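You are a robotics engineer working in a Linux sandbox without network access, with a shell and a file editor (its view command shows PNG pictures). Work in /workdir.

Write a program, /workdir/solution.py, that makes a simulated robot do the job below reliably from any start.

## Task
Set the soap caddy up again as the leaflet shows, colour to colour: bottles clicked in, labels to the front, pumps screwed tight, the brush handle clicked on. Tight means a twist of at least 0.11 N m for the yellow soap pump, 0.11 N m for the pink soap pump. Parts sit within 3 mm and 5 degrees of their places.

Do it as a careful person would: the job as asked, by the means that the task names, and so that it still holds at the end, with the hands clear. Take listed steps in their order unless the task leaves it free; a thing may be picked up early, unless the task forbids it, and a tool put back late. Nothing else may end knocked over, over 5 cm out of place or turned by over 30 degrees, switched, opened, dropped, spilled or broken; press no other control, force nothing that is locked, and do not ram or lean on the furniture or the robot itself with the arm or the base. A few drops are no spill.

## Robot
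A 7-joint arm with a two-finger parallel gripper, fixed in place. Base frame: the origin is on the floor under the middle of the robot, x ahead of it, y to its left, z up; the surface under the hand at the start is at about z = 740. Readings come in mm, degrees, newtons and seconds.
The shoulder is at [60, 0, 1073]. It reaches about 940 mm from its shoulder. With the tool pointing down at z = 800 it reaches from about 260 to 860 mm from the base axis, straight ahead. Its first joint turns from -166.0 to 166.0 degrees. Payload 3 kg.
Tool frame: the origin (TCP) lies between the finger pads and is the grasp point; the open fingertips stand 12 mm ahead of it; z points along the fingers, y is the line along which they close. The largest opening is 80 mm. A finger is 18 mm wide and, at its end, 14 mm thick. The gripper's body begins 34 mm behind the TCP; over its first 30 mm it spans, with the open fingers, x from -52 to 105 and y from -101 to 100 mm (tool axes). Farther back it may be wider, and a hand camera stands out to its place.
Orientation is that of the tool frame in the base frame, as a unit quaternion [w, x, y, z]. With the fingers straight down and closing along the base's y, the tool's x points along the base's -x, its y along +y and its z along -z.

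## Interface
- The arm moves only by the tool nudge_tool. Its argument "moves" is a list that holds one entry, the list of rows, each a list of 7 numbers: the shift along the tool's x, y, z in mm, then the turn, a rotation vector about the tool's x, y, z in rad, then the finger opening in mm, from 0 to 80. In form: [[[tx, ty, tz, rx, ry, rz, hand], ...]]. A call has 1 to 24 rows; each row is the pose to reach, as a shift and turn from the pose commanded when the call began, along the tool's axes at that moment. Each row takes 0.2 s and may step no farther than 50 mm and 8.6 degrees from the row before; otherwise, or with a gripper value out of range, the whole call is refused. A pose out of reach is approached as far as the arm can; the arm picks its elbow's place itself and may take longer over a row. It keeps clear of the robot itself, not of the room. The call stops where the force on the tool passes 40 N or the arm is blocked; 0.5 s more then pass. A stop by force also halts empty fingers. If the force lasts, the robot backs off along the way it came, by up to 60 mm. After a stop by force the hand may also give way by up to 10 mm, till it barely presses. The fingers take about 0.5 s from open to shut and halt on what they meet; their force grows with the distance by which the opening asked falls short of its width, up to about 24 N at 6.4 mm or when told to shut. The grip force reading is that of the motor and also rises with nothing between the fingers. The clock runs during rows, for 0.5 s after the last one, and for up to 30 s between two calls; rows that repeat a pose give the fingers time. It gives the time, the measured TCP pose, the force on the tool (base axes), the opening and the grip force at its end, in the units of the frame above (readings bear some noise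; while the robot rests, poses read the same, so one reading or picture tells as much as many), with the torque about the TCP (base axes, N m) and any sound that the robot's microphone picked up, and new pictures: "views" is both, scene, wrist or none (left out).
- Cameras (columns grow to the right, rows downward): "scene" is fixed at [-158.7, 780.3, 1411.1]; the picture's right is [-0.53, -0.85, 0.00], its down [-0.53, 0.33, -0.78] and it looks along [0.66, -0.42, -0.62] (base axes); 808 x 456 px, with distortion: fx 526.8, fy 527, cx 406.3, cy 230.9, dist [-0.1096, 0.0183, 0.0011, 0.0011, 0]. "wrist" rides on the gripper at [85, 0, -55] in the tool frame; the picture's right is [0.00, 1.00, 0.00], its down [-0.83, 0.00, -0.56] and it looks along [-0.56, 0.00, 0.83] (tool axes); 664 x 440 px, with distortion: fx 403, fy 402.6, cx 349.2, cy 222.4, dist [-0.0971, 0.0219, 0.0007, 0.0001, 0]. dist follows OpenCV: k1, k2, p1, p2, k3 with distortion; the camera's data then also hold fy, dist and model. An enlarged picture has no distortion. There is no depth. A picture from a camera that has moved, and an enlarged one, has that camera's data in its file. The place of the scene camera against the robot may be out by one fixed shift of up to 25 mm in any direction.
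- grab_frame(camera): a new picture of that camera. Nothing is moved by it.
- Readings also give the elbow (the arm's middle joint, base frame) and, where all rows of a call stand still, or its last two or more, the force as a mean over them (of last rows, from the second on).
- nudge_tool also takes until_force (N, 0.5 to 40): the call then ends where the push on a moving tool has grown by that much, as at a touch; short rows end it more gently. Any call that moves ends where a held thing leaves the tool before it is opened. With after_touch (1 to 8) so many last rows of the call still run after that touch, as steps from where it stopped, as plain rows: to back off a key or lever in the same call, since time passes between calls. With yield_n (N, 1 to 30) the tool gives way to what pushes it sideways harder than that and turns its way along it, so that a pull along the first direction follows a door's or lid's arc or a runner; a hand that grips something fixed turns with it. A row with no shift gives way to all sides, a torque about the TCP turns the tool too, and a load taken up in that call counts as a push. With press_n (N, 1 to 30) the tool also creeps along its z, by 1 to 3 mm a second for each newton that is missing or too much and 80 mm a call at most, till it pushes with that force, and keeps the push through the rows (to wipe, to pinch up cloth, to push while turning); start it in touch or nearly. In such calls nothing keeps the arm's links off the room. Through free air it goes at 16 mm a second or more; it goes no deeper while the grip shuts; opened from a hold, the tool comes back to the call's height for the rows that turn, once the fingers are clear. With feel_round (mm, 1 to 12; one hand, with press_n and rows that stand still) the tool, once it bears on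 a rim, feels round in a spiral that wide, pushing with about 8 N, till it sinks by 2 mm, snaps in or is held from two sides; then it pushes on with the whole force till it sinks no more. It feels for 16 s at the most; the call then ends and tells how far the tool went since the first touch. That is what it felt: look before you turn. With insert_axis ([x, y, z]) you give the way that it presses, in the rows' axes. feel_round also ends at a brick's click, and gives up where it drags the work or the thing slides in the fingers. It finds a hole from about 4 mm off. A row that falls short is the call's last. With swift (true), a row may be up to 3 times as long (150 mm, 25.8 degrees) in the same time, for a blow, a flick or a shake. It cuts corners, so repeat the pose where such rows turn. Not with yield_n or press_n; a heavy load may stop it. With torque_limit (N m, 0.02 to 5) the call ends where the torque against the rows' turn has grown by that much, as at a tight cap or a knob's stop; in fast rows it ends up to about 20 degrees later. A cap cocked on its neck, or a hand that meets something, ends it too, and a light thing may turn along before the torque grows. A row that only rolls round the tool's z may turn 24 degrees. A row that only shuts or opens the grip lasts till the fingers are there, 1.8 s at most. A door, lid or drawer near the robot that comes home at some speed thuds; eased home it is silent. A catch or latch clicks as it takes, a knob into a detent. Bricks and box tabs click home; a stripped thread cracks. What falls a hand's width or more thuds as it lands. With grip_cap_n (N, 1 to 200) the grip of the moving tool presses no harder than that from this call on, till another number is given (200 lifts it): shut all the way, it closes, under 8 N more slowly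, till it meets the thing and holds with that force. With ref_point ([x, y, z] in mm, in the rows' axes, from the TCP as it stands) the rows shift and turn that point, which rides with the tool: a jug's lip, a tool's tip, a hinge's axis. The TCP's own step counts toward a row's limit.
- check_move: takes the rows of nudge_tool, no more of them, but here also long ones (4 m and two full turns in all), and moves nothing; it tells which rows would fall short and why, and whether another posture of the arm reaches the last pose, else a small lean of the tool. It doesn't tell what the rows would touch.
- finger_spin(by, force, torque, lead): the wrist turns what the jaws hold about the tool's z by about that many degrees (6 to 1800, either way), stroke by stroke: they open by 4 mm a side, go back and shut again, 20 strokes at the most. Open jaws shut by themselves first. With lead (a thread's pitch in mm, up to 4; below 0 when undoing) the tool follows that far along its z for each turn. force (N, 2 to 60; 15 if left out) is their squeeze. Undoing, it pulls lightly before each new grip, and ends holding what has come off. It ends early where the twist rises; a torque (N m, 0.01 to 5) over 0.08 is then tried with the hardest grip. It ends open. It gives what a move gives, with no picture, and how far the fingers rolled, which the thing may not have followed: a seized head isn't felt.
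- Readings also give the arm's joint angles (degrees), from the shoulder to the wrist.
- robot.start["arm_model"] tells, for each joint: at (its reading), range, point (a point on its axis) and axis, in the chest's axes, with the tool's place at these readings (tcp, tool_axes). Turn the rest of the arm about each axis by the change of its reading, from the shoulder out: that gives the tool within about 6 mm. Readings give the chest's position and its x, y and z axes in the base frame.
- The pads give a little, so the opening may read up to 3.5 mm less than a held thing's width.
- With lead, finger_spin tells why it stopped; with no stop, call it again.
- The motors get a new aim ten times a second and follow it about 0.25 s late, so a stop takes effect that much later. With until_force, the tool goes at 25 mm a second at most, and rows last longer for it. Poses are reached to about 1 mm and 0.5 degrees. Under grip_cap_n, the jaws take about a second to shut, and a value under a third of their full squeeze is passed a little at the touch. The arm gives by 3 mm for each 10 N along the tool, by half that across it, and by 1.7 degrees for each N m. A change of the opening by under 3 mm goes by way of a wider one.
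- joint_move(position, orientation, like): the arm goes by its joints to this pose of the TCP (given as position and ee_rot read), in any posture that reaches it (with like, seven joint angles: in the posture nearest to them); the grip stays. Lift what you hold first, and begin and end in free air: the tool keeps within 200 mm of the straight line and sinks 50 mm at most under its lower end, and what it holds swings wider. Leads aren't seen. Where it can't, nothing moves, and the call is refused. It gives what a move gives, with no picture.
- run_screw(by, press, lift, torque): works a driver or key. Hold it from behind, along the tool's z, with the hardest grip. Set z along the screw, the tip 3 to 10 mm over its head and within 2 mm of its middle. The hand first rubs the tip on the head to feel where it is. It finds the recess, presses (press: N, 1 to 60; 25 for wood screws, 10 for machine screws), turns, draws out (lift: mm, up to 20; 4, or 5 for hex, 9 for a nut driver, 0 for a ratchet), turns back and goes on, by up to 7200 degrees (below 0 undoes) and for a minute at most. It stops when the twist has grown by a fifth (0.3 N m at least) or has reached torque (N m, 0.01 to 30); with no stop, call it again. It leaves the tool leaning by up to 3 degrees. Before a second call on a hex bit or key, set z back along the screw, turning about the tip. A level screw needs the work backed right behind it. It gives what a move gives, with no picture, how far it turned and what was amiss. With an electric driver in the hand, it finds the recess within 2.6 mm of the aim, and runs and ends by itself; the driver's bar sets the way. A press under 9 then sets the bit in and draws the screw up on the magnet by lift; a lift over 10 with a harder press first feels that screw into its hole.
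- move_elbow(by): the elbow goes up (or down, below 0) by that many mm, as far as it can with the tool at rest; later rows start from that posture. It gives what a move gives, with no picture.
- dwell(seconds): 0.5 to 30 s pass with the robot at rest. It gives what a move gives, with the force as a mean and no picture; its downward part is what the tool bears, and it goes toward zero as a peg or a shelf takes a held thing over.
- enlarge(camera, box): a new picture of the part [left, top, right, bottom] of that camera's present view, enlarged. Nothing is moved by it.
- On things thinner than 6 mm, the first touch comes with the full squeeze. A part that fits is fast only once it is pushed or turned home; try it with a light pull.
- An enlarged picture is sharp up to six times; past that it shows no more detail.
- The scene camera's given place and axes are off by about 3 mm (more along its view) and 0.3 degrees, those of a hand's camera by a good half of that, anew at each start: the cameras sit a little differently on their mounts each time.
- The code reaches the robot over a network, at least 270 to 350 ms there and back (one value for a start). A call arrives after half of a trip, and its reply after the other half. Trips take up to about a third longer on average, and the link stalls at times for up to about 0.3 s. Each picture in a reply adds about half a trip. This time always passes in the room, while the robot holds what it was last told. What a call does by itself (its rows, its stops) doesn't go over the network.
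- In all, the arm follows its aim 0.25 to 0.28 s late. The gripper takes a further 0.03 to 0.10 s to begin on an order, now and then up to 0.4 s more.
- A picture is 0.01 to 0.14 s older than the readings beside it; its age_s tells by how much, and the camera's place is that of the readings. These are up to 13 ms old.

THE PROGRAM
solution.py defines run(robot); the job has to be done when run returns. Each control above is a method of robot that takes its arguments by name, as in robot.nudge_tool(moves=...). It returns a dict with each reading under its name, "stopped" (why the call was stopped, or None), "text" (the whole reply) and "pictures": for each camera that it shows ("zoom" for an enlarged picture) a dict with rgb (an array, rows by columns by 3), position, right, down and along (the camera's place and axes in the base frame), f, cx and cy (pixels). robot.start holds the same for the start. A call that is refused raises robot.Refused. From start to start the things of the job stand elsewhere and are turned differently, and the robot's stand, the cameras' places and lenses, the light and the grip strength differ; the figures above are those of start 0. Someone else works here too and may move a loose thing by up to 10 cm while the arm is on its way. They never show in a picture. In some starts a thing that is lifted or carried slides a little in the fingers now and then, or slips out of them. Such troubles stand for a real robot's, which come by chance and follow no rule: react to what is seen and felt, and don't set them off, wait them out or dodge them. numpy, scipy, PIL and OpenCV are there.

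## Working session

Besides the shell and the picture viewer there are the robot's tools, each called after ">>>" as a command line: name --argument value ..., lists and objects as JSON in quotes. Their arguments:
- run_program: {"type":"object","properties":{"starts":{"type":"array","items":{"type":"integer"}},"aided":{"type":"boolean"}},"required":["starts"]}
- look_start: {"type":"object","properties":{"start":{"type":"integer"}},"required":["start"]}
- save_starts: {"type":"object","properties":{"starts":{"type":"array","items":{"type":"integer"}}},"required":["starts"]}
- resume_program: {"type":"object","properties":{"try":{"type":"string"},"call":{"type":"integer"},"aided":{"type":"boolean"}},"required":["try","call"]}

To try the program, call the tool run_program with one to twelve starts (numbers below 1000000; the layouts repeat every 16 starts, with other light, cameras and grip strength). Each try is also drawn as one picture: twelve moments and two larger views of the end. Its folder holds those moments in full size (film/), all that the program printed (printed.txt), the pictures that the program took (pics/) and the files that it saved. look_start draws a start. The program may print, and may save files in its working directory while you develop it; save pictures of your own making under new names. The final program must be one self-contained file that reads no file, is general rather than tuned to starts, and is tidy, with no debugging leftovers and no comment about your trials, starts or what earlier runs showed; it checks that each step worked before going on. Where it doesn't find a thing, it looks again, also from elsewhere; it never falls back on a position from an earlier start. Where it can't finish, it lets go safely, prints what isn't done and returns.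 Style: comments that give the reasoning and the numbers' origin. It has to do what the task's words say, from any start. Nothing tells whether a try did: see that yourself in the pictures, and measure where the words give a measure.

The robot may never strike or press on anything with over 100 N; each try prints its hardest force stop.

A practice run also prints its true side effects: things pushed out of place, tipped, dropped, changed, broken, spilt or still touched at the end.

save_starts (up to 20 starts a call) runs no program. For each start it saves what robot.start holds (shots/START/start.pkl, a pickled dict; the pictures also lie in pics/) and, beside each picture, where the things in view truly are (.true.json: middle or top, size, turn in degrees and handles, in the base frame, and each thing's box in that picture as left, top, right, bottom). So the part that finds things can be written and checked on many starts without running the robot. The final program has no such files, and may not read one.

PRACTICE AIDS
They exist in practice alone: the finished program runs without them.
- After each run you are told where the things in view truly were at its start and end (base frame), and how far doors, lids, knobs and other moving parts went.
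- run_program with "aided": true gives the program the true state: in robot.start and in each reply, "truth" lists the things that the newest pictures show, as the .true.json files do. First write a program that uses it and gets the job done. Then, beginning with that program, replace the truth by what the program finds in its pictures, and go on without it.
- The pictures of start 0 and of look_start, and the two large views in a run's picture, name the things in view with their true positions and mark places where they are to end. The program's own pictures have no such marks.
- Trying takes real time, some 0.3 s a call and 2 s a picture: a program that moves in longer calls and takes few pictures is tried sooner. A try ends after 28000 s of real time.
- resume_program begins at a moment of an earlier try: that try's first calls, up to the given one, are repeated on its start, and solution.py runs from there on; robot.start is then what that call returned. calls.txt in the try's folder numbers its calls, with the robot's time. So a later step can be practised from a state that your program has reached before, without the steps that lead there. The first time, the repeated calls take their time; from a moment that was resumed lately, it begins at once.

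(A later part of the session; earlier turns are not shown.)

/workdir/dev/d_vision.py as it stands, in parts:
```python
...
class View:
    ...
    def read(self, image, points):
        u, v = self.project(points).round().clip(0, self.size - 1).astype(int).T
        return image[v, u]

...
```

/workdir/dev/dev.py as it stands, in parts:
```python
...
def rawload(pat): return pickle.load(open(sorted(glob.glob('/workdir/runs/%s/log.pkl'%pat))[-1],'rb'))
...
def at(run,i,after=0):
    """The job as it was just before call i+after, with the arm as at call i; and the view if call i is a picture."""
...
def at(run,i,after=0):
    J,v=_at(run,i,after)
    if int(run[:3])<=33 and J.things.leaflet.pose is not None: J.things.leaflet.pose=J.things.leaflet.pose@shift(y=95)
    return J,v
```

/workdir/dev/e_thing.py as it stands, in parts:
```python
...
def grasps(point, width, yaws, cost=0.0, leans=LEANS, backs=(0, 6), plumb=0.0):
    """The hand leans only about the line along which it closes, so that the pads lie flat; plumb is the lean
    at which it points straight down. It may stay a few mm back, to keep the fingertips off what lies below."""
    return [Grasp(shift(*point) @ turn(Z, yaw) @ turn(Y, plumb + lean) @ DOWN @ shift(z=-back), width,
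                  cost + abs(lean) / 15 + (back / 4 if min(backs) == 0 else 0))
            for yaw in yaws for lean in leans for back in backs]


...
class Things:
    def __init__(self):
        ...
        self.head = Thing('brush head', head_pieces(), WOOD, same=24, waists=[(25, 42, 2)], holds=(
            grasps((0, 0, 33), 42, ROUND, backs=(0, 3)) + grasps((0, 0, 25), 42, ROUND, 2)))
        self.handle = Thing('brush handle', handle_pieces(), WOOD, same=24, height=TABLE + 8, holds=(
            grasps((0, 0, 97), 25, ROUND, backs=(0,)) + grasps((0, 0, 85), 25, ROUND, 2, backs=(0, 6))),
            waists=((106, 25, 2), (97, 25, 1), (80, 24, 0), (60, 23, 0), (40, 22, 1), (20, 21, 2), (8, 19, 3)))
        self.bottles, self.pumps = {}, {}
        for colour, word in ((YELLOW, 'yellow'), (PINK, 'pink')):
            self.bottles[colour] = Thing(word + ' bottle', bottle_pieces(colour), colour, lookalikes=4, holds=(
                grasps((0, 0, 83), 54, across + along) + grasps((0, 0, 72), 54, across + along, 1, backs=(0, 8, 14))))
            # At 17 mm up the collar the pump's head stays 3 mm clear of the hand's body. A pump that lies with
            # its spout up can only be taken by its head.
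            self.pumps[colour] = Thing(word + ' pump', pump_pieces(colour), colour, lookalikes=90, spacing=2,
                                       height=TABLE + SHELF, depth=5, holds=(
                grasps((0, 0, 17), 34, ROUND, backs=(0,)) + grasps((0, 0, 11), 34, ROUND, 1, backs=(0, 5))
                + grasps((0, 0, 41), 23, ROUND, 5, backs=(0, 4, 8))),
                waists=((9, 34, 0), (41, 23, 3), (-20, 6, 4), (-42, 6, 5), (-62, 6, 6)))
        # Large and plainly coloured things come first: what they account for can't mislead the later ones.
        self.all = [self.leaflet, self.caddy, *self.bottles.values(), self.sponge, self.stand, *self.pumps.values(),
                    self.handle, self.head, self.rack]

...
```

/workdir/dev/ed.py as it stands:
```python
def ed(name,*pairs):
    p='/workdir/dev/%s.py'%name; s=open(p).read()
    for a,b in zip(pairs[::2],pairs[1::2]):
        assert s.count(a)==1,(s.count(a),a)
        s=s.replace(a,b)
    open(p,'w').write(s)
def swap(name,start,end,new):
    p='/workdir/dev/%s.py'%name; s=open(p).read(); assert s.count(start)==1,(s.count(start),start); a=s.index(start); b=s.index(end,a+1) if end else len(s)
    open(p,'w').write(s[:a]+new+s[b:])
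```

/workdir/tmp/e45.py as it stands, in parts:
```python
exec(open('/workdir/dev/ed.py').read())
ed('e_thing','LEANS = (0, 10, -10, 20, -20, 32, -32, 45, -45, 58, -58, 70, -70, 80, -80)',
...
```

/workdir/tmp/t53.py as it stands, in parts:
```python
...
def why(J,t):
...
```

```bash
cd /workdir; cat dev/g_job.py
```

```text
# ---------------------------------------------------------------------------
# Looking, and keeping track of where everything is
# ---------------------------------------------------------------------------

def leeway(mm, degrees, freedom):
    return np.repeat([mm, np.radians(degrees)], 3) * freedom


class Watcher:
    """Moves the hand through free air, takes pictures and keeps the things' poses up to date."""

    def __init__(self, robot):
        self.robot, self.arm, self.things = robot, Arm(robot), Things()
        self.kinematics = self.arm.kinematics
        self.cameras = {'wrist': Camera(2, 0.2), 'scene': Camera(20, 0.3)}
        self.held = self.in_hand = self.sought = self.grasp = self.table = None
        self.calibrated = False
        self.first_view = self.view(robot.start['pictures']['scene'], 'scene')

    def room(self, *but):
        return Room(self.things.others(self.held, *but), self.kinematics, self.first_view.given[:3, 3])

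    def view(self, picture, camera):
        opening = float(round(self.arm.width))
        if camera == 'wrist':                  # the pads' ridges stand 2 mm proud
            parts = [(fingers(max(0.0, opening - 3)), self.arm.pose), (fingers(opening), self.arm.pose)]
        else:
            parts = [(hand(opening), self.arm.pose), (self.kinematics.body(self.arm.joints), np.eye(4))]
        return View(picture, self.cameras[camera], parts)

    def look(self, camera='wrist'):
        """A picture of its own, since one that comes with a move may be from before the arm stood still."""
        reply = self.robot.grab_frame(camera=camera)
        self.arm.listen(reply)
        if self.held:
            self.held.pose = self.arm.pose @ self.in_hand
        return self.view(reply['pictures'][camera], camera)

    def travel(self, goal, floor=ABOVE_ALL):
        """Goes to a pose by a clear way. The empty hand crosses above everything, since things may have been
        moved; a held thing is carried no higher than it has to be, as long as all things' places are known."""
        arm = self.arm
        solids = [(hand(float(round(arm.width))), np.eye(4))]
        if self.held:
            solids.append((self.held.shape, self.in_hand))
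            floor = TABLE + 15 if self.things.others() == self.things.all else floor
        arm.lift_elbow()
        if abs(arm.joints[2]) > 70 and not self.held:
            self.repose(goal)
        for last in (bool(self.held), True):
            for legs, path in itertools.islice(self.room().routes(arm.pose, arm.joints, goal, solids, floor), 6):
                if arm.can_follow(path):
                    for pose, turning in legs:
                        if max(abs(turning), *gap(arm.aim, pose)) > 2:
                            arm.reach(pose, turning=turning, step=35 if self.held else 48)
                    return
            if last:
                raise Trouble('there is no clear way for the ' + (self.held.name if self.held else 'hand'))
            self.repose(goal)

    def repose(self, goal):
        """Where no straight way leads, or the shoulder is wound up, the arm goes by its joints to a plain posture
        on the goal's side, high enough for the 50 mm that such a move may sink."""
        arm, shoulder = self.arm, self.kinematics.shoulder
        high = ABOVE_ALL + 170
        plain = tool_pose(shoulder * [1, 1, 0] + 560 * unit((goal[:3, 3] - shoulder) * [1, 1, 0]) + high * Z,
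                          yaw_and_tilt(goal)[0])
        arm.move(above_all(arm.pose), step=25)
        for remedy in (arm.unwind, lambda: arm.move(shift(*(plain - arm.pose)[:3, 3] / 2) @ arm.pose)):
            arm.move(raised(arm.pose, max(0, high - arm.pose[2, 3])))
            if lowest(hand(OPEN), arm.pose) < ABOVE_ALL + 50:
                remedy()
        arm.by_joints(plain, self.kinematics.solve([plain])[0][0])

    def survey(self, again=False):
        """Pictures from 540 mm of all of the table that is in reach; other ones the second time."""
        top = self.table or TableTop([self.first_view])
        offsets = top.points[top.inside > 0] - self.kinematics.shoulder
        offsets = offsets[np.hypot(*offsets.T[:2]) < 800]
        centre = heading(offsets.mean(0))
        # A picture reaches some 35 degrees round to each side.
        span = np.clip(np.percentile(wrap(heading(offsets.T) - centre), [3, 97]) + [18, -18], [-45, 20], [-20, 45])
        views = []
        for k, azimuth in enumerate(centre + np.linspace(*span, 5)):
            radius, elevation = ((560, 76), (780, 64))[(k + again) % 2]
            target = self.kinematics.shoulder * [1, 1, 0] + apply(turn(Z, azimuth), [radius, 0, TABLE])
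            self.travel(eye_pose(target, azimuth, elevation, 540), floor=1060)
            views.append(self.look())
        return views

    def refine(self, thing, views, freedom=None, mm=6.0):
        """Fits a thing by its edges. One that stands on the table or in the caddy is level; one that hangs in
        the stand or on another part may lean a little."""
        if freedom is None:
            level = np.abs(LEVELS - thing.pose[2, 3]).min() < 0.01
            freedom = TUMBLED if not thing.upright else STANDING if level else np.array([1, 1, 0.2, 0.1, 0.1, 1])
        fit({thing: leeway(mm, 2 * mm, freedom)}, views, self.things.others(thing),
            reaches=(4, 2.5, 1.5, 1, 0.6, 0.4)[0 if mm > 3 else 2:])

    def borne_out(self, thing, views, enough=0.5):
        """A figure from 0 to 1; a true pose gets over 0.75, a false one seldom over 0.55."""
        colour, edge, shown = support(thing, views, self.things.others(thing))
        return colour * edge * min(1.0, shown / enough)

    def search(self, thing, views):
        """Tries the likely poses, then upright ones anywhere, then any at all. Tells whether it was found."""
        evidence = Evidence(thing, views, self.things.others(thing), None if thing.printed else self.table)
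        size, things = max(10.0, thing.shape.radius / 5), self.things
        astray = thing is things.rack and thing.lifted and not thing.seated

        def rounds():
            yield thing.likely + self.usual_places(thing), None
            close = [view for view in views if astray and np.linalg.norm(view.pose[:3, 3] - things.caddy.middle) < 400]
            if len(close) > 1:
                wires = WireEvidence(thing, close, things.others(thing), things.caddy)
                yield from (([wires.best()], TUMBLED) for _ in range(3))
            for height, freedom in ((thing.height, STANDING), (None, TUMBLED), (None, TUMBLED)):
                poses = evidence.guesses(2500 if height else 9000, height)
                if len(poses) and (height or thing.holds):
                    yield [evidence.climb(poses, freedom, size, 40 if height else 120)[0]], freedom

        best, best_pose = 0.55, None
        for poses, freedom in rounds():
            for thing.pose in poses:
                for _ in range(2):
                    thing.pose = which_way(thing, views, self.things.others(thing))[0]
                    self.refine(thing, views, freedom)
                    if thing.printed:
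                        self.slide(thing, views)
                quality = self.borne_out(thing, views)
                # The caddy's rims and shadows bear out a rack that isn't there by up to 0.78.
                if thing is things.rack and not thing.seated and things.caddy.covers(thing.middle):
                    quality = (quality - 0.23) * astray
                if thing.holds and things.leaflet.covers(thing.middle, margin=-10 if thing.lifted else 10):
                    quality = 0                # only its picture
                if quality > best:
                    best, best_pose = quality, thing.pose
            if best > 0.72:
                break
        thing.pose, thing.views = best_pose, [view for view in views if view.camera is self.cameras['wrist']]
        if best_pose is not None:
            self.set_level(thing)
        return best_pose is not None

    def slide(self, thing, views):
        """The leaflet's long edges don't tell where it is along them, and the wall behind is as grey as it is."""
        poses, qualities = [thing.pose @ shift(x) for x in np.arange(-90, 91, 2.5)], []
        for thing.pose in poses:
            qualities.append(self.borne_out(thing, views))
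        thing.pose = poses[np.argmax(qualities)]

    def usual_places(self, thing):
        """Besides the stand, a part may be in its place already; a pump also loosely."""
        things = self.things
        if not thing.holds or things.caddy.pose is None:
            return things.hangs(thing)
        rises = (0, COLLAR_LOOSE - COLLAR_TIGHT) if thing.spouted else (0,)
        return things.hangs(thing) + [raised(things.place_of(thing), by) for by in rises] + things.askew(thing)

    def set_level(self, thing):
        """A thing found within the fit's error of standing on the table or in the caddy does stand there. The
        sponge looks the same upside down: it is taken to have turned as little as can be."""
        if thing is self.things.sponge:
            top = thing.likely[0][:3, 2] if thing.likely else Z
            if thing.pose[:3, 2] @ top < 0 if abs(thing.pose[2, 2]) < 0.5 else thing.pose[2, 2] < 0:
                thing.pose = thing.pose @ about(thing.shape.middle * Z, turn(Y, 180))
        floor = min(LEVELS, key=lambda z: abs(thing.pose[2, 3] - z))
        if thing.tilt < 5 and abs(thing.pose[2, 3] - floor) < 3 and thing.height == TABLE:
            level = turn(Z, heading(thing.pose[:3, 0]))
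            thing.pose = shift(*(thing.middle - apply(level, thing.shape.middle))[:2], floor) @ level

    def look_at(self, thing, earlier=(), distance=250, above=0):
        """A close picture from above everything: from a side that shows the thing well and is unlike
        those of the earlier views."""
        room, middle, options = self.room(), thing.middle + above * Z, []
        others, points = self.things.others(thing), apply(thing.pose, thing.shape.skin[::20])
        sides = [unit(view.pose[:3, 3] - middle) for view in earlier]
        for azimuth, elevation in itertools.product(range(0, 360, 30), (56, 42, 72)):
            pose = eye_pose(middle, azimuth, elevation, distance)
            lacking = max(0, ABOVE_ALL - lowest(hand(OPEN), pose)) / np.sin(np.radians(elevation))
            pose = eye_pose(middle, azimuth, elevation, distance + lacking)
            eye = (pose @ HAND_CAMERA)[:3, 3]
            hidden = np.zeros(len(points), bool)
            for other in others:
                hidden |= other.shape.hides(*(apply(inverse(other.pose), p) for p in (points, eye)))
            new = min([angle(eye - middle, side) for side in sides] + [60])
            mm, degrees = gap(self.arm.pose, pose)
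            options.append((3 * hidden.mean() - new / 20 + abs(elevation - 54) / 40 + degrees / 400, pose))
        reach, postures = room.reach([pose for _, pose in options], back=0)
        for k in np.argsort([cost for cost, _ in options] + reach)[:12]:
            pose = options[k][1]
            if reach[k] < np.inf and room.clearance(hand(OPEN), [pose]) > 15 and room.arm_clear([postures[k]]):
                self.travel(pose)
                return self.look()
        raise Trouble('there is no place from which to look at the ' + thing.name)

    def tell_way(self, thing):
        """Turns a thing's pose to where its label, spout or dark side is, if its views show that. A spout is
        too thin to be told from afar."""
        pose, lead = which_way(thing, thing.views, self.things.others(thing))
        note('way', thing.name, lead)
        close = any(np.linalg.norm(view.pose[:3, 3] - thing.middle) < 400 for view in thing.views)
        sure = close and lead > 0.35 if thing.spouted else lead > 0.25
        if sure or not thing.way_known:
            thing.pose, thing.way_known = pose, sure
        return thing.way_known

    def find(self, thing):
        """Looks for a thing from where the hand is, then over the whole table, then again from elsewhere.
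        What seems to be it is looked at closely from two sides."""
        for attempt in range(3):
            views = [self.look('scene')] + (self.survey(again=attempt == 2) if attempt else [self.look()])
            if not self.search(thing, views) and not self.suspect(thing, views):
                if attempt == 2 or not thing.lifted:
                    continue
                thing.pose = self.things.place_of(thing)       # on the caddy it is hardest to make out from afar
            close = [self.look_at(thing)]
            close.append(self.look_at(thing, close))
            thing.forget()
            if self.search(thing, close):
                return
        raise Trouble('the %s is not to be found' % thing.name)

    def suspect(self, thing, views):
        """Takes the best match by colour alone as a place worth a closer look."""
        evidence = Evidence(thing, views, self.things.others(thing), self.table)
        poses = evidence.guesses(6000)
        if len(poses):
            pose, score = evidence.climb(poses, TUMBLED)
            thing.pose = pose if score > 0.25 else None
        return thing.pose is not None

    def study(self, thing):
        """Makes sure of a thing's pose, and tells whether it could also be seen which way it faces."""
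        if thing.pose is None:
            self.find(thing)
        for _ in range(3):
            if thing.way_known or self.tell_way(thing):
                return True
            self.confirm(thing, self.look_at(thing, thing.views))
        return self.tell_way(thing)

    def confirm(self, thing, view, mm=6.0):
        """Betters a thing's pose by a new close view, and tells whether that shows enough of it to do so.
        It is trouble if the thing isn't there any more."""
        before = thing.pose
        if support(thing, [view], self.things.others(thing))[2] < 0.3:
            return False
        self.refine(thing, [view], mm=mm)
        if not thing.way_known:
            thing.pose = which_way(thing, thing.views + [view], self.things.others(thing))[0]
        if self.borne_out(thing, [view], enough=0.3) < 0.42:
            thing.pose = before
            thing.forget()
            raise Trouble('the %s is not where it was' % thing.name)
        moved = np.linalg.norm(thing.middle - apply(before, thing.shape.middle)) > 3
        thing.views = [view] if moved else thing.views + [view]
        self.refine(thing, thing.views[-3:], mm=2)
        return True

    def review(self, views):
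        """Forgets whatever the views plainly show not to be in its place; that is trouble."""
        def missing(thing, view):
            others = self.things.others(thing)
            if np.linalg.norm(view.pose[:3, 3] - thing.middle) > 450:
                return vacated(thing, view, others)
            colour, edge, shown = support(thing, [view], others)
            return shown > 0.5 and (colour < 0.45 or edge < 0.35)

        gone = [thing for thing in self.things.others(self.held) if any(missing(thing, view) for view in views)]
        for thing in gone:
            thing.forget()
        if gone:
            raise Trouble('moved: ' + ', '.join(thing.name for thing in gone))

    def look_round(self):
        """Finds everything, then corrects both cameras' places by the things' edges."""
        things = self.things
        views = self.survey()
        self.table = TableTop(views)
        for thing in things.all:
            thing.forget()
        for thing in things.all:
            self.search(thing, views)
        if things.leaflet.pose is None:
            self.search(things.leaflet, views + [self.look('scene')])
        if things.caddy.pose is None:
            views += self.survey(again=True)
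            if not self.search(things.caddy, views):
                raise Trouble('the caddy is not to be found')
        # Seen from all sides, the caddy only stays in one place if the hand's camera is where it is taken to be.
        close = []
        for _ in range(4):
            close.append(self.look_at(things.caddy, close, distance=330))
        standing = [thing for thing in things.others(things.leaflet) if thing.pose[2, 3] == TABLE]
        fit({thing: leeway(5, 5, STANDING) for thing in standing}, views + close, things.others(*standing),
            [self.cameras['wrist']], reaches=(3, 2, 1.5, 1, 0.6, 0.4))
        for thing in things.others():
            if self.borne_out(thing, close) > 0.6:
                thing.views += close
            if thing not in standing:
                self.refine(thing, thing.views)
        self.place_scene_camera(self.look('scene'))
        self.calibrated = True

    def place_scene_camera(self, view):
        """It may be out by 25 mm: first the shift that suits the colours best, then the edges."""
        known, camera = self.things.others(), view.camera
        shifts = twisted(np.c_[list(itertools.product(range(-28, 29, 4), repeat=3)), np.zeros((15 ** 3, 3))])
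        shifts = shifts[np.linalg.norm(shifts[:, :3, 3], axis=1) < 31]
        colours = view.unexplained([], None)
        best = shifts[sum(thing.marks.score(shifts @ thing.pose, view, colours) for thing in known).argmax()]
        camera.correction = shift(*(-best[:3, 3] @ view.given[:3, :3]))
        fit({thing: np.zeros(6) for thing in known if not thing.printed}, [view], [self.things.leaflet][:
            self.things.leaflet in known], [camera], reaches=(4, 3, 2, 1.5))
        if self.things.leaflet in known:
            self.refine(self.things.leaflet, self.things.leaflet.views + [view])
```

```bash
cd /workdir; cat dev/c_arm.py; cat dev/b_things.py
```

```text
# ---------------------------------------------------------------------------
# The arm and its hand
# ---------------------------------------------------------------------------

DOWN = turn(Y, 180)                            # the tool pointing straight down
OPEN = 80.0


class Trouble(Exception):
    """A step didn't go as expected; the robot frees its hand, looks again and retries."""


def tool_pose(position, yaw, tilt=(0.0, 0.0)):
    """Any pose of the tool, as a turn about the upright and then a tilt from straight down (rad)."""
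    return shift(*position) @ turn(Z, yaw) @ twisted([0, 0, 0, *tilt, 0]) @ DOWN


def yaw_and_tilt(T):
    lean = swing(Z, -T[:3, 2])
    yaw = heading((inverse(lean) @ T @ DOWN)[:3, 0])
    return yaw, apply(turn(Z, -yaw), rotvec(lean))[:2]


def between(A, B, parts, turning=0.0):
    """Poses on the way from A to B. With equal tilts the tool only turns about the upright, so that what it
    holds stays level; of the turns that lead there it makes the one nearest to so many degrees."""
    (yaw, tilt), (end_yaw, end_tilt) = yaw_and_tilt(A), yaw_and_tilt(B)
    by = turning + wrap(end_yaw - yaw - turning)
    return [tool_pose(A[:3, 3] + s * (B - A)[:3, 3], yaw + s * by, tilt + s * (end_tilt - tilt)) for s in parts]


def effort(A, B, mm, degrees, turning=0.0):
    """How many steps of so many mm and degrees the way from A to B takes."""
    (yaw, tilt), (end_yaw, end_tilt) = yaw_and_tilt(A), yaw_and_tilt(B)
    turned = np.hypot(turning + wrap(end_yaw - yaw - turning), np.degrees(np.linalg.norm(end_tilt - tilt)))
    return max(gap(A, B)[0] / mm, turned / degrees, 1e-6)


def sampled(A, B, turning):
    n = int(np.ceil(effort(A, B, 20, 8, turning)))
    return between(A, B, np.arange(1, n + 1) / n, turning)


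@functools.lru_cache(maxsize=None)
def fingers(opening):
    pieces = []
    for side in (-1, 1):
        inner = side * opening / 2
        pad = block((-9, 9), (inner, inner + side * 15), (-6, 12))
        root = block((-10.5, 10.5), (inner + side * 2, inner + side * 27), (-36, -22))
        pieces += [pad, np.vstack([pad[pad[:, 2] < 0], root])]
    return Solid(pieces)


@functools.lru_cache(maxsize=None)
def hand(opening):
    """In the tool frame: the fingers, the body, the box on its one side, the camera and its bracket on
    the other, and the wrist's last link."""
    body = np.vstack([block((-24, 24), (-102, 102), (-34, -35)), block((-32, 32), (-104, 104), (-55, -102))])
    return Solid([hull.points for hull in fingers(opening).hulls] + [
        body, block((-52, -28), (-18, 18), (-86, -44)), block((70, 112), (-22, 22), (-88, -46)),
        block((28, 95), (-15, 15), (-104, -72)), lathe((48, -100), (62, -130), (62, -215), sides=12)])


class Kinematics:
    """The arm's joints as the robot describes them, for many postures at once."""

    def __init__(self, start):
        model, chest = start['arm_model'], np.eye(4)
        chest[:3, :3], chest[:3, 3] = np.transpose(start['chest axes']), start['chest position']
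        self.points, self.axes = apply(chest, model['point']), unit(np.array(model['axis']) @ chest[:3, :3].T)
        self.at, self.limits = np.array(model['at']), np.array(model['range']).T
        self.tool = reading_pose(start)
        self.shoulder = self.points[1]

    def forward(self, q):
        """The tool's poses, and a point on and the direction of each joint's axis."""
        T, points, axes = np.tile(np.eye(4), (len(q), 1, 1)), [], []
        for point, axis, by in zip(self.points, self.axes, np.radians(q - self.at).T[:, :, None, None]):
            points.append(T[:, :3, :3] @ point + T[:, :3, 3])
            axes.append(T[:, :3, :3] @ axis)
            K = np.zeros((4, 4))
            K[:3, :3] = np.cross(np.eye(3), axis)
            K[:3, 3] = -K[:3, :3] @ point
            T = T + T @ (np.sin(by) * K + (1 - np.cos(by)) * (K @ K))
        return T @ self.tool, np.stack(points, 1), np.stack(axes, 1)

    def solve(self, poses, q=None, rounds=25):
        """Postures for the poses, elbow up unless begun from q, and the degrees that each has to spare
        to a joint's end or to the stretched elbow; negative where the pose isn't reached."""
        poses = np.asarray(poses)
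        if q is None:
            q = np.tile([0.0, 20, 0, 100, 0, 60, 0], (len(poses), 1))
            q[:, 0] = heading((poses[:, :3, 3] - 150 * poses[:, :3, 2] - self.shoulder).T)
            middle = self.limits[:, 6].mean()
            R = poses[:, :3, :3] @ DOWN[:3, :3]
            yaw = np.degrees(np.arctan2(R[:, 1, 0] - R[:, 0, 1], R[:, 0, 0] + R[:, 1, 1]))
            q[:, 6] = middle + wrap(q[:, 0] - yaw - middle)
        low, high = self.limits.copy()
        low[3] = 34                                # at 27 degrees the elbow is stretched
        mobility = np.array([1, 1, 0.3, 1, 1, 1, 1])   # the third joint swings the elbow aside
        for _ in range(rounds):
            T, points, axes = self.forward(q)
            error = np.c_[(poses - T)[:, :3, 3] / 300, rotvec(poses @ inverse(T))]
            if np.abs(error).max() < 1e-3:
                break
            J = np.concatenate([np.cross(axes, T[:, None, :3, 3] - points) / 300, axes], axis=2)
            moved = J * mobility[:, None]
            step = (moved @ np.linalg.solve(J.transpose(0, 2, 1) @ moved + 1e-3 * np.eye(6), error[..., None]))[..., 0]
            step /= np.maximum(1, np.abs(step).max(1, keepdims=True) / 0.4)
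            q = np.clip(q + np.degrees(step), low, high)
        spare = np.minimum(q - low, high - q).min(1)
        return q, np.where(np.abs(error).max(1) < 4e-3, spare, -1.0)

    def follow(self, q, poses):
        """The postures along a row of near poses, or None if a joint would come to its end."""
        way = []
        for pose in poses:
            (q,), (spare,) = self.solve([pose], q[None], rounds=8)
            if spare < 1:
                return None
            way.append(q)
        return np.array(way)

    def links(self, q):
        """Rods with round ends: upper arm, elbow, forearm, its bulge to one side, wrist, and last joint's motor."""
        _, (points,), (axes,) = self.forward(np.array([q]))
        shoulder, upper, elbow, wrist, last = points[[1, 2, 3, 5, 6]]
        last, fore = last + axes[6] * (axes[6] @ (wrist - last)), wrist - 350 * axes[4]
        return [(shoulder, upper, 75), (elbow - 50 * axes[3], elbow + 50 * axes[3], 70), (fore, wrist, 66),
                ((fore + wrist) / 2, wrist + 80 * axes[5], 55), (wrist, last, 62),
                (last - 45 * axes[6], last + 60 * axes[6], 55)]

    def body(self, q):
        """The arm and its pedestal as a solid, generously, for what they hide from the scene camera."""
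        column = (self.shoulder * [1, 1, 0], self.shoulder, 110)
        return Solid([rod(a - r * unit(b - a), b + r * unit(b - a), r + 25) for a, b, r in self.links(q) + [column]])


def reading_pose(reading):
    T = shift(*reading['position'])
    T[:3, :3] = Rotation.from_quat(np.roll(reading['ee_rot'], -1)).as_matrix()
    return T


class Arm:
    """Sends the moves and keeps the latest reading."""

    def __init__(self, robot):
        self.robot, self.kinematics = robot, Kinematics(robot.start)
        self.asked, self.heard, self.pops = OPEN, [], 0
        self.note(robot.start)
        self.aim = self.pose                   # the pose last commanded, from which the rows count

    def note(self, reply):
        self.reading, self.pose, self.joints = reply, reading_pose(reply), np.array(reply['joint angles'])
        self.width = reply['grip_width']
        self.listen(reply)
        return reply['stopped']

    def listen(self, reply):
        for sounds in re.findall(r'heard: ([^\n;]*)', reply.get('text', '')):
            self.heard += re.findall('snap|pop', sounds)
            self.pops += sounds.count('pop')

    def nudge(self, twists, **options):
        """Runs rows given in the tool's frame and tells why they were stopped, if they were."""
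        rows = [[*map(float, twist), float(self.asked)] for twist in twists]
        stopped = self.note(self.robot.nudge_tool(moves=[rows], **options))
        # Each move misses its aim afresh by about a millimetre, so one reading only corrects the aim in part.
        aim = self.aim @ twisted(twists[-1])
        lost = stopped or 'press_n' in options or max(gap(aim, self.pose)) > 4
        self.aim = self.pose if lost else aim @ twisted(0.3 * twist_of(inverse(aim) @ self.pose))
        if stopped and 'left the tool' in stopped:
            raise Trouble('the thing slipped out of the fingers')
        return stopped

    def move(self, goal, step=45.0, turning=0.0, eased=True, **options):
        """Goes straight to a pose, at most step mm a row. A row may turn 8.6 degrees and a call has 24
        rows; easing in and out like a cosine makes the fastest row 1.57 times the mean one."""
        rows = effort(self.aim, goal, step, 7.5, turning) * (1.57 if eased else 1)
        calls = int(np.ceil(rows / 24))
        for end in between(self.aim, goal, np.arange(1, calls + 1) / calls, turning):
            n = min(24, int(np.ceil(rows / calls)))
            parts = np.arange(1, n + 1) / n
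            poses = between(self.aim, end, (1 - np.cos(np.pi * parts)) / 2 if eased else parts)
            stopped = self.nudge(twist_of(inverse(self.aim) @ np.array(poses)), **options)
            if stopped:
                return stopped
        return None

    def reach(self, goal, **options):
        """A move through free air, which has to arrive."""
        stopped = self.move(goal, **options)
        mm, degrees = gap(self.pose, goal)
        if stopped or mm > 12 or degrees > 3:
            raise Trouble('the arm did not arrive: %s' % (stopped or 'short by %.0f mm, %.0f degrees' % (mm, degrees)))

    def settle(self, goal):
        """Goes there once more if the arm has missed a pose by more than usual."""
        if max(gap(self.pose, goal)) > 1.6:
            self.reach(goal, step=10)

    def grip(self, opening, **options):
        self.asked = opening
        self.nudge(np.zeros((1, 6)), **options)

    def creep(self, goal, step=5.0):
        """A slow move among things, which ends at any touch; tells whether there was one."""
        return bool(self.move(goal, step=step, eased=False, until_force=3.5))

    def press(self, force, rows=16, feel_round=None):
        """Bears straight down. The hand gives way sideways, so that chamfers guide it and the caddy isn't
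        shoved, or else feels round for the hole."""
        options = {'feel_round': feel_round} if feel_round else {'yield_n': 1}
        self.nudge(np.zeros((rows, 6)), press_n=force, insert_axis=(-self.pose[2, :3]).tolist(), **options)

    @property
    def snapped(self):
        return self.heard[-1:] == ['snap']

    @property
    def twist(self):
        """The torque against a clockwise turn of the tool while it points down."""
        return self.reading['wrist_torque'][2]

    def lift_elbow(self):
        """Rolling the wrist to and fro lets the elbow drift aside, where it costs reach and hangs low."""
        if 35 < abs(self.joints[2]) < 90:      # farther round, lifting it would wind the shoulder up
            self.note(self.robot.move_elbow(by=300))

    def unwind(self):
        """Rolls the wrist away from its end, where the arm can come to a deadlock."""
        by = np.clip(self.joints[6] - self.kinematics.limits[:, 6].mean(), -90, 90)
        self.move(self.aim @ turn(Z, -by))
        self.lift_elbow()

    def by_joints(self, goal, like):
        orientation = np.roll(Rotation.from_matrix(goal[:3, :3]).as_quat(), 1)
        try:
            self.note(self.robot.joint_move(position=goal[:3, 3].tolist(), orientation=orientation.tolist(),
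                                            like=like.tolist()))
        except self.robot.Refused as refusal:
            raise Trouble('the arm cannot go there: %s' % refusal)
        self.aim = self.pose

    def can_follow(self, path):
        """Asks the robot, whose choice of the elbow's place decides, whether it can go along a path."""
        poses = np.array(path)[np.unique(np.linspace(0, len(path) - 1, 24).astype(int))]
        twists = twist_of(inverse(self.pose) @ poses)
        for before, twist in zip(twists, twists[1:]):      # past half a turn the vector has to go on growing
            beyond = twist[3:] - 2 * np.pi * unit(twist[3:])
            if np.linalg.norm(beyond - before[3:]) < np.linalg.norm(twist[3:] - before[3:]):
                twist[3:] = beyond
        try:
            reply = self.robot.check_move(moves=[[[*map(float, twist), float(self.asked)] for twist in twists]])
        except self.robot.Refused:
            return False
        self.listen(reply)
        return not reply.get('would fall short')


# ---------------------------------------------------------------------------
# The things, as measured in pictures. Each has its origin in the middle of its
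# foot and z up; its front (colour strips, label, spout, purple side) is at -y.
# ---------------------------------------------------------------------------

GREY, WOOD, BRISTLE, YELLOW, PINK, PURPLE, DARK, BLUE, UNKNOWN = range(9)
FLOOR = 14.0                                   # the caddy's floor, on which all parts stand
SOCKET = {YELLOW: -113.0, PINK: 113.0}         # places along the caddy
TRAY, CUP = -31.0, 50.0
RACK_PLATE = 4.0
SHELF = 82.0                                   # the drying stand's top, on which the collars rest
STAND_HOLES = (-55.0, 0.0, 55.0)
LEVELS = TABLE + np.array([0, FLOOR, FLOOR + RACK_PLATE])
COLLAR_LOOSE, COLLAR_TIGHT = 106.0, 98.0       # a pump's collar over its bottle's foot
STUD_SEAT = 36.0                               # the handle's foot over the brush head's


def painted(colour, *pieces):
    return [(piece, colour) for piece in pieces]


def caddy_pieces():
    def rim(outline, thickness, top, chamfer):
        return wall(outline, [(0, FLOOR - 1), (thickness, FLOOR - 1), (thickness, top), (chamfer, top),
                              (0, top - chamfer)])

    pieces = painted(GREY, block((-155, 155), (-50, 50), (2, FLOOR), 1.8), *rim(oblong(TRAY, 39, 23), 5, 22, 2),
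                     *rim(lathe((22.2, 0), at=(CUP, 0))[:, :2], 4, 34, 2))
    for colour, x in SOCKET.items():
        pieces += painted(GREY, *rim(oblong(x, 28, 28), 6, 40, 3.3))
        pieces += painted(colour, block((x - 22, x + 22), (-22, 22), (FLOOR - 1, FLOOR + 0.3)),
                          block((x - 30, x + 30), (-50.3, -49), (4, 12)))
    return pieces


def stand_pieces():
    return painted(WOOD, block((-85, 85), (-35, 35), (0, 7.5), 1.5), block((-85, 85), (-25, 25), (74.3, SHELF)),
                   block((-85, -77.2), (-25, 25), (7, 75)), block((77.2, 85), (-25, 25), (7, 75)))


def leaflet_pieces():
    return painted(GREY, apply(shift(y=-95) @ turn(X, -29.5), block((-211, 211), (0, 3), (0, 304))),
                   block((-211, 211), (-95, 95), (0, 3)))


def rack_wires():
    """The ends of its four legs and two bars, and of its plate's edges."""
    wires, edges = [], []
    for side in (-1, 1):
        wires.append([(-28.2, side * 20, 42.3), (28.2, side * 20, 42.3)])
        for end in (-1, 1):
            knee = (end * 30, side * 17, 34.6)
            wires += [[(end * 30, side * 17, 3), knee], [knee, (end * 28.2, side * 20, 42.3)]]
        edges += [[(-38, side * 21.8, 2), (38, side * 21.8, 2)], [(side * 38, -21.8, 2), (side * 38, 21.8, 2)]]
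    return np.array(wires + edges)


def rack_pieces():
    return painted(GREY, block((-38, 38), (-21.8, 21.8), (0, 3.6), 1), *(rod(a, b, 1.9) for a, b in rack_wires()[:10]))


def sponge_pieces():
    return [(block((-37, 37), (-13.5, 6.6), (0, 56), 3.5), PURPLE), (block((-37, 37), (6.6, 13.7), (0, 56), 2.4), DARK)]


def head_pieces():
    return [(lathe((20.7, 0), (17.4, 20)), BRISTLE), (lathe((21, 20), (21, 30.4), (8, 36), sides=32), WOOD),
            (lathe((4.5, 35), (4.5, 45.5), (3, 47), sides=16), GREY)]


def bottle_pieces(colour):
    return painted(colour, block((-27, 27), (-27, 27), (0, 93.4), 5), lathe((15, 93), (12.3, 99)),
                   lathe((12.3, 94), (12.3, 112))) + [(block((-22, 22), (-27.3, -26), (36, 76)), GREY)]


def pump_pieces(colour):
    """The origin is at the collar's lower rim."""
    return [(lathe((17, 0), (17, 17.9), (13.5, 20.8), sides=32), colour)] + painted(
        GREY, lathe((4, 20), (4, 36), sides=16), lathe((11.4, 35), (11.4, 46), (6.9, 47.8)),
        rod((0, -8, 42.6), (0, -29.3, 42.6), 2.6), rod((0, -29.3, 42.6), (0, -35.1, 36.1), 2.6),
        lathe((2.9, -70), (2.9, 1), sides=12))


def handle_pieces():
    return [(lathe((9.7, 0), (9.7, 13.5)), GREY),
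            (lathe((10.1, 13.5), (11.5, 50), (12.6, 100), (12.2, 108.6), (7.8, 116)), WOOD)]
```

```bash
cd /workdir; cat tmp/t54.py; cat tmp/t53.py; cat tmp/t55.py; cat dev/inject.py; cat dev/buildi.sh; cat dev/dev.py | head -60
```

```text
__name__='x'; exec(open('/workdir/tmp/t53.py').read())
run='037_start66'; log=rawload(run); J,v=at(run,len(log)-1); why(J,J.by['yellow bottle'])
run='037_start67'; log=rawload(run); views=[]
for i in (570,574): J,v=at(run,i); views.append(v)
t=J.by['pink pump']; t.forget(); t.likely=[]; t.lifted=True; J.search(t,views); t0=time.time(); s=J.room(t).shove(t,J.table); _print(s is not None and s[:,:3,3],time.time()-t0)
run='036_start76'; log=rawload(run); J,v=at(run,len(log)-1); t=J.things.handle; t0=time.time(); s=J.room(t).shove(t,J.table); _print(t.middle,s is not None and s[:,:3,3],time.time()-t0)
exec(open('/workdir/dev/dev.py').read()); boot(globals())
def why(J,t):
    room=J.room(t); holds=[g for g in t.ways_to_hold() if (t.pose@g.pose)[2,2]<-0.4]
    a=[g for g in holds if lowest(hand(spread(g.width)),t.pose@g.pose)>TABLE+2]
    reach,post=room.reach([t.pose@g.pose for g in a]); b=[(g,q) for g,r,q in zip(a,reach,post) if r<np.inf]
    c=[(g,q) for g,q in b if hand(g.width+7).distance(apply(inverse(g.pose),t.shape.cloud)).min()>=2.5]
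    d=[(g,q) for g,q in c if room.visit(t.pose@g.pose,g,way_out(t,g),2.0)<np.inf]
    _print(t.name,len(holds),'table',len(a),'reach',len(b),'self',len(c),'visit',len(d),'arm',sum(room.arm_clear([q]) for g,q in d),'spots',len(J.free_spots(t)))
    for tilt in [0]+[60,90]*int(t.tilt>115)+[t.tilt]:
        t0=time.time(); goals=J.resting_places(t,tilt); p=goals and J.choose(t,goals); _print('  ',round(tilt),len(goals),p and round(p.cost,1),'%.0fs'%(time.time()-t0))
if __name__=='__main__':
  for run,name in (('037_start64','brush head'),('037_start66','yellow bottle')):
    log=rawload(run); J,v=at(run,len(log)-1); why(J,J.by[name])
  run='037_start67'; log=rawload(run); views=[]
  for i in (570,574): J,v=at(run,i); views.append(v)
  t=J.by['pink pump']; t.forget(); t.likely=[]; t.lifted=True; J.search(t,views); _print(err(t,J.tr),J.borne_out(t,views),apply(inverse(J.things.leaflet.pose),t.middle),J.room(t).clearance(t.shape,[raised(t.pose,4)])); why(J,t)
  J.arm.grip=lambda *a:1/0
  try: J.shove(t)
  except ZeroDivisionError: pass
  for i,(n,k,r) in enumerate(log):
    if 'passed its limit' in (r.get('stopped') or ''): show(log,i-2,i)
__name__='x'; exec(open('/workdir/tmp/t53.py').read())
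def plot(J,t,s=None):
    im=np.full((420,420,3),255,np.uint8); U=lambda p:((p-t.middle)[...,:2]*[1,-1]*0.9+210).astype(int)
    for th in J.things.others():
        p=apply(th.pose,th.shape.cloud); p=p[np.argsort(p[:,2])]
        for (u,v),z in zip(U(p),p[:,2]): cv2.circle(im,(int(u),int(v)),1,(0,0,255) if th is t else (int(max(0,220-(z-740)*1.6)),)*3,-1)
    if s is not None: cv2.arrowedLine(im,*map(tuple,U(s[:,:3,3]).tolist()),(0,160,0),2)
    return im
def dbg(J,t):
    room=J.room(t); shut, skin, steps = hand(0.0), apply(t.pose, t.shape.skin), np.arange(0, 260, 10); centre=skin.mean(0)
    for quarter in range(0,360,90):
        way = turn(Z, heading(t.pose[:3, 2]) + quarter)[:3, 0]; path, moves = centre + steps[:, None] * way, np.array([shift(*step * way) for step in steps])
        free=[room.clearance(t.shape, [raised(m @ t.pose, 4)]) > -2 for m in moves]; behind = ((centre - skin) @ way)[np.abs(np.cross(way, skin - centre)[:, 2]) < 9].max(initial=0); n=[]
        for tilt, yaw in itertools.product([(0, 0), (0, 0.25), (0, -0.25), (0, 0.55), (0, -0.55), (0.3, 0), (-0.3, 0)], range(0, 360, 30)):
            tool = tool_pose(centre - (behind + 22) * way, heading(way) + yaw, tilt); tools = moves @ raised(tool, TABLE + 5 - lowest(shut, tool))
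            n.append(len(list(itertools.takewhile(bool,(room.clearance(shut,[x])>3 for x in tools)))))
        _print(quarter,'free',(free+[False]).index(False),'table',J.table.holds(path,70).sum(),'hand',max(n),'space',room.space(path[::3],TABLE+45).round())
if __name__=='x' and len(sys.argv)>1:
  ims=[]; run='037_start67'; log=rawload(run); views=[]
  for i in (570,574): J,v=at(run,i); views.append(v)
  t=J.by['pink pump']; t.forget(); t.likely=[]; t.lifted=True; J.search(t,views); dbg(J,t); ims.append(plot(J,t))
  run='036_start76'; log=rawload(run); J,v=at(run,len(log)-1); t=J.things.handle; dbg(J,t); ims.append(plot(J,t)); tile(ims,2,'a.png')


# ---- dev only: let things fall on purpose, to practise the recovery
_FALL=set(_WHICH); _rng=np.random.default_rng(); _travel=Watcher.travel
def _falling(self,goal,floor=ABOVE_ALL):
    if not (self.held and self.held.name in _FALL): return _travel(self,goal,floor)
    _FALL.discard(self.held.name); arm=self.arm; reach=arm.reach
    def cut(pose,turning=0,step=35):
        if np.linalg.norm((pose-arm.aim)[:2,3])<30: return reach(pose,turning=turning,step=step)
        s=_rng.uniform(0.15,0.95); reach(between(arm.aim,pose,[s],turning)[0],turning=turning*s,step=step)
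        arm.grip(min(80,arm.width+12)); arm.grip(0.0); raise Trouble('LET FALL at %.2f'%s)
    arm.reach=cut
    try: _travel(self,goal,floor)
    finally: del arm.reach
Watcher.travel=_falling
_ASKEW={n[1:] for n in _WHICH if n[0]=='~'}; _seat=Handler.seat
def _askew(self,goal,click):
    if not (self.held.name in _ASKEW and self.things.caddy.covers(goal[:3,3])): return _seat(self,goal,click)
    _ASKEW.discard(self.held.name); arm=self.arm; a=_rng.uniform(0,2*np.pi); d=_rng.uniform(3,6)
    T=shift(d*np.cos(a),d*np.sin(a)); arm.creep(T@arm.aim); arm.creep(T@goal@inverse(self.in_hand),step=2); print('ASKEW',self.held.name,round(d,1)); return True
Handler.seat=_askew
_SLID={n[1:] for n in _WHICH if n[0]=='/'}; _close=Handler.close_on; _lih=Handler.look_in_hand
def _slid(self,thing,grasp):
    if self.held is thing and thing.name in _SLID:
        _SLID.discard(thing.name); arm=self.arm; a=_rng.uniform(-12,12); d=_rng.uniform(3,8); x=_rng.uniform(-3,3); pose=arm.pose
        arm.reach(arm.pose@shift(x,0,-d)@turn(Y,a),step=4); _close(self,thing,grasp); print('SLID',thing.name,round(a),round(d),round(x))
        thing.pose=arm.pose@inverse(pose)@thing.pose; return
    _close(self,thing,grasp)
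Handler.close_on=_slid
def _lih2(self,again=False):
    if not again and '/scene' in _WHICH: self.look('scene')
    return _lih(self,again)
Handler.look_in_hand=_lih2
cd /workdir/dev; bash build.sh; echo "_WHICH=$1" >> ../solution.py; cat inject.py >> ../solution.py
import glob,pickle,time,json,sys,os
def src(*names): return ''.join(open('/workdir/dev/%s.py'%n).read() for n in names)
def unpack(rep):
    rep=dict(rep)
    if rep.get('pictures'): rep['pictures']={k:dict(p,rgb=cv2.imdecode(np.frombuffer(p['rgb'],np.uint8),1)) for k,p in rep['pictures'].items()}
    return rep
def load(pat): return [(n,k,unpack(r)) for n,k,r in pickle.load(open(sorted(glob.glob('/workdir/runs/%s/log.pkl'%pat))[-1],'rb'))]
PAL=[(170,170,170),(30,100,190),(140,210,220),(0,230,255),(180,105,255),(200,0,130),(60,0,50),(140,80,30),(0,0,0)]
def rgb(v): return (np.exp(v.light)-20).clip(0,255).astype('uint8')[...,::-1].copy()
def draw(v,things,scale=1,reach=0.8):
    im=cv2.resize(rgb(v),None,fx=scale,fy=scale)
    for t in things:
        e=Edges(t,v,[o for o in things if o is not t],reach)
        for (a,b),s,o,px in zip((v.project(e.points)+.5)*scale-.5,e.strength,e.off,e.pixel):
            cv2.circle(im,(int(round(a*8)),int(round(b*8))),6,(0,255,0) if s>0.1 and abs(o)<max(.8,px) else (0,0,255),-1,cv2.LINE_AA,3)
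    return im
def tile(ims,cols,name,maxw=2000):
    h=max(i.shape[0] for i in ims); w=max(i.shape[1] for i in ims)
    ims=[np.pad(i,((0,h-i.shape[0]),(0,w-i.shape[1]),(0,0))) for i in ims]
    while len(ims)%cols: ims.append(np.zeros_like(ims[0]))
    m=np.vstack([np.hstack(ims[r:r+cols]) for r in range(0,len(ims),cols)])
    if m.shape[1]>maxw: m=cv2.resize(m,None,fx=maxw/m.shape[1],fy=maxw/m.shape[1],interpolation=cv2.INTER_AREA)
    cv2.imwrite('/workdir/tmp/'+name,m)
NAMES={'soap caddy':'caddy','sponge rack':'rack','scouring sponge':'sponge','dish soap bottle':'yellow bottle','hand soap bottle':'pink bottle','yellow soap pump':'yellow pump','pink soap pump':'pink pump'}
def truths(log):
    out={}
    for n,k,r in log:
        for t in r.get('truth') or []: out[NAMES.get(t['name'],t['name'])]=t
    return out
def err(t,tr):
    if t.pose is None: return 'NONE'
    if t.name not in tr: return '(no truth) %s %.0f'%(t.middle.round(),heading(t.pose[:3,0]))
    q=tr[t.name]; m=t.middle
    if 'pump' in t.name: m=apply(t.pose,[0,-10,-11])
    dy=wrap((heading(t.pose[:3,0])-q['yaw'])*len(t.same))/len(t.same) if len(t.same)<9 else 0
    return 'd %s yaw %.1f tilt %.0f/%d'%((m-q['centre']).round(1),dy,angle(t.pose[:3,2],Z),q['tilt'])
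ALL=('a_geom','b_things','c_arm','d_vision','e_thing','f_plan','g_job','h_work','note')
def boot(g):
    for n in ALL: exec(compile(src(n),'/workdir/dev/%s.py'%n,'exec'),g)
    g['_ECHO']=True; np.set_printoptions(precision=2, suppress=True, linewidth=170)
class Stub:
    class Refused(Exception): pass
    def __init__(s,start): s.start=start
def rawload(pat): return pickle.load(open(sorted(glob.glob('/workdir/runs/%s/log.pkl'%pat))[-1],'rb'))
def show(log,a,b,thing=None):
    for i in range(a,b+1):
        n,k,r=log[i][:3]; s='%d %s'%(i,n[:5])
        if n=='nudge_tool':
            m=np.array(k['moves'][0]); s+=' %dx%s g%.0f %s'%(len(m),np.r_[m[-1,:3],np.degrees(m[-1,3:6])].round(1).tolist(),m[-1,6],{a[:6]:b for a,b in k.items() if a!='moves'} or '')
        if 'position' in r and n!='grab_frame':
            T=reading_pose(r); s+=' t%.1f p%s y%.1f f%s tq%.2f w%.1f'%(r['t'],r['position'],yaw_and_tilt(T)[0],r.get('mean force',r['force']),r['wrist_torque'][2],r['grip_width'])
        if r.get('stopped'): s+=' STOP '+r['stopped'][:70]
        s+=''.join(' H:'+h for h in re.findall(r'heard: ([^\n;]*)',r.get('text','')))
        if n=='grab_frame':
            s+=' '+k['camera']
            for t in r.get('truth') or []:
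                if thing and NAMES.get(t['name'],t['name'])==thing: s+=' true %s yaw %s tilt %s inhand %s'%(t['centre'],t['yaw'],t['tilt'],apply(inverse(reading_pose(r)),t['centre']).round(1) if 'position' in r else '')
        _print(s.replace(', ',','))
def tt(log,a,b,*names):
    for i in range(a,min(b+1,len(log))):
```

```bash
cd /workdir; export OMP_NUM_THREADS=1 OPENBLAS_NUM_THREADS=1
cat > tmp/e46.py <<'EOF'
exec(open('/workdir/dev/ed.py').read())
ed('e_thing','''                grasps((0, 0, 83), 54, across + along) + grasps((0, 0, 72), 54, across + along, 1, backs=(0, 8, 14))))
''','''                grasps((0, 0, 83), 54, across + along) + grasps((0, 0, 72), 54, across + along, 1, backs=(0, 8, 14))
                + [grasp for z, side in itertools.product((47, 22), (90, -90))
                   for grasp in grasps((0, 0, z), 54, across + along, 6, range(-45, 46, 15), (4, 14), side)]))
''')
EOF
python tmp/e46.py; cat > tmp/t56.py <<'EOF'
__name__='x'; exec(open('/workdir/tmp/t53.py').read())
for run,name in (('037_start66','yellow bottle'),('037_start64','brush head')):
    log=rawload(run); J,v=at(run,len(log)-1); t=J.by[name]; _print(t.middle,t.tilt); why(J,t)
EOF
time python tmp/t56.py; sed -n 60,93p dev/dev.py; cat dev/rec.py dev/note.py
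```

```text
[251.85 225.24 766.04] 90.14235578147071
yellow bottle 146 table 124 reach 22 self 10 visit 10 arm 10 spots 4
   0 48 None 1s
   90 24 9.2 0s
[267.83 784.6  759.7 ] 136.58329987986545
brush head 630 table 94 reach 20 self 20 visit 20 arm 20 spots 4
   0 48 None 1s
   60 48 12.4 1s
   90 48 9.4 1s
   137 24 6.4 0s
    for i in range(a,min(b+1,len(log))):
        r=log[i][2]; q=[(NAMES.get(t['name'],t['name']),t['centre'],t['yaw'],t['tilt']) for t in r.get('truth') or [] if NAMES.get(t['name'],t['name']) in names]
        if q: _print(i,log[i][1].get('camera',''),str(q).replace('.0','').replace(', ',','))
_CACHE={}
def at(run,i,after=0):
    """The job as it was just before call i+after, with the arm as at call i; and the view if call i is a picture."""
    if run not in _CACHE:
        _CACHE.clear(); log=rawload(run); J=Job(Stub(unpack(log[0][2]))); vs=[]
        for n,k,r in log[:26]:
            if 'position' in r: J.arm.note(r)
            if n=='grab_frame' and len(vs)<5: vs.append(J.view(unpack(r)['pictures']['wrist'],'wrist'))
        J.table=TableTop(vs); _CACHE[run]=log,pickle.load(open('/workdir/runs/%s/states.pkl'%run,'rb')),J
    log,states,J=_CACHE[run]; s=states[i+after]; by={t.name:t for t in J.things.all}
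    for n,(p,w,f) in s['things'].items(): by[n].pose,by[n].way_known,by[n].fast,by[n].views=p,w,f,[]
    for k,c in s['cams'].items(): J.cameras[k].correction=c
    J.held=by.get(s['held']); J.in_hand=s['in_hand']; J.grasp=s['grasp'] and Grasp(*s['grasp']); J.sought=by.get(s['sought']); J.by=by; J.log=log
    J.arm.note(next(r for n,k,r in log[i::-1] if 'position' in r)); J.arm.aim=J.arm.pose
    if J.held: J.held.pose=J.arm.pose@J.in_hand
    J.tr=truths(log[max(0,i-60):i+1])
    n,k,r=log[i]
    return J,(J.view(unpack(r)['pictures'][k['camera']],k['camera']) if n=='grab_frame' else None)
def zoom(v,point,things=(),mm=70,px=330):
    c=v.project(point); h=mm*v.f/np.linalg.norm(v.pose[:3,3]-point); s=px/2/h; M=np.array([[s,0,px/2-c[0]*s],[0,s,px/2-c[1]*s]])
    im=cv2.warpAffine(rgb(v),M,(px,px),flags=cv2.INTER_CUBIC)
    for t in things:
        e=Edges(t,v,[o for o in things if o is not t],0.8)
        for p,st,o,pix in zip(v.project(e.points),e.strength,e.off,e.pixel): cv2.circle(im,tuple((M@np.r_[p,1]).round().astype(int).tolist()),1,(0,255,0) if st>0.1 and abs(o)<max(.8,pix) else (0,0,255),-1)
    return im
def classes(v): return np.array(PAL,np.uint8)[v.colours]
_at=at
def at(run,i,after=0):
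    J,v=_at(run,i,after)
    if int(run[:3])<=33 and J.things.leaflet.pose is not None: J.things.leaflet.pose=J.things.leaflet.pose@shift(y=95)
    return J,v


# ---- dev only: record all calls and replies
import pickle as _pk, time as _tm, traceback as _tb, copy as _cp
class _Rec:
    def __init__(s, r): s._r=r; s.states={}; s.start=r.start; s.Refused=r.Refused; s.log=[('start',{},s._pack(r.start))]
    def _pack(s, rep):
        rep=dict(rep)
        if rep.get('pictures'): rep['pictures']={k:dict(p,rgb=cv2.imencode('.png',p['rgb'])[1].tobytes()) for k,p in rep['pictures'].items()}
        return rep
    def __getattr__(s, n):
        f=getattr(s._r,n)
        def g(**kw):
            if _JOBS: s.states[len(s.log)]=_state(_JOBS[-1])
            try: rep=f(**kw)
            except s.Refused as e:
                s.log.append((n,kw,{'refused':str(e)})); print('REFUSED',n,e); raise
            s.log.append((n,kw,s._pack(rep))); return rep
        return g
_JOBS=[]; _init=Job.__init__
def _job_init(self,robot): _init(self,robot); _JOBS.append(self)
Job.__init__=_job_init
def _state(J): return dict(things={t.name:(t.pose,t.way_known,t.fast) for t in J.things.all},cams={k:c.correction for k,c in J.cameras.items()},held=J.held and J.held.name,in_hand=J.in_hand,grasp=J.grasp and tuple(J.grasp),sought=J.sought and J.sought.name)
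_run=run
def run(robot):
    global _NOTES_AT
    r=_Rec(robot); _NOTES_AT=lambda:len(r.log)-1; t=_tm.process_time()
    try: _run(r)
    except BaseException: _tb.print_exc(file=__import__('sys').stdout)
    finally:
        open('notes.txt','w').write('\n'.join(_NOTES)+'\n'); _pk.dump(r.log,open('log.pkl','wb')); _pk.dump(r.states,open('states.pkl','wb')); print('calls',len(r.log)-1,'cpu %.0f'%(_tm.process_time()-t))


def note(*a):
    _NOTES.append(' '.join(('%.2f' % x if isinstance(x, (float, np.floating)) else str(np.round(x, 2).tolist()) if isinstance(x, (np.ndarray, tuple)) else str(x)) for x in a))
    _NOTES[-1]='[%d] '%_NOTES_AT()+_NOTES[-1]
    if _ECHO: _print(_NOTES[-1])
_NOTES=[]; _ECHO=False; _NOTES_AT=lambda:0; _print=print
def print(*a,**k):
    if _ECHO: return _print(*a,**k)
    if 'file' not in k: note('PRINT',*a)
    if not _ECHO: _print(*a,**k)
real	0m14.534s
user	0m13.520s
sys	0m1.050s
```

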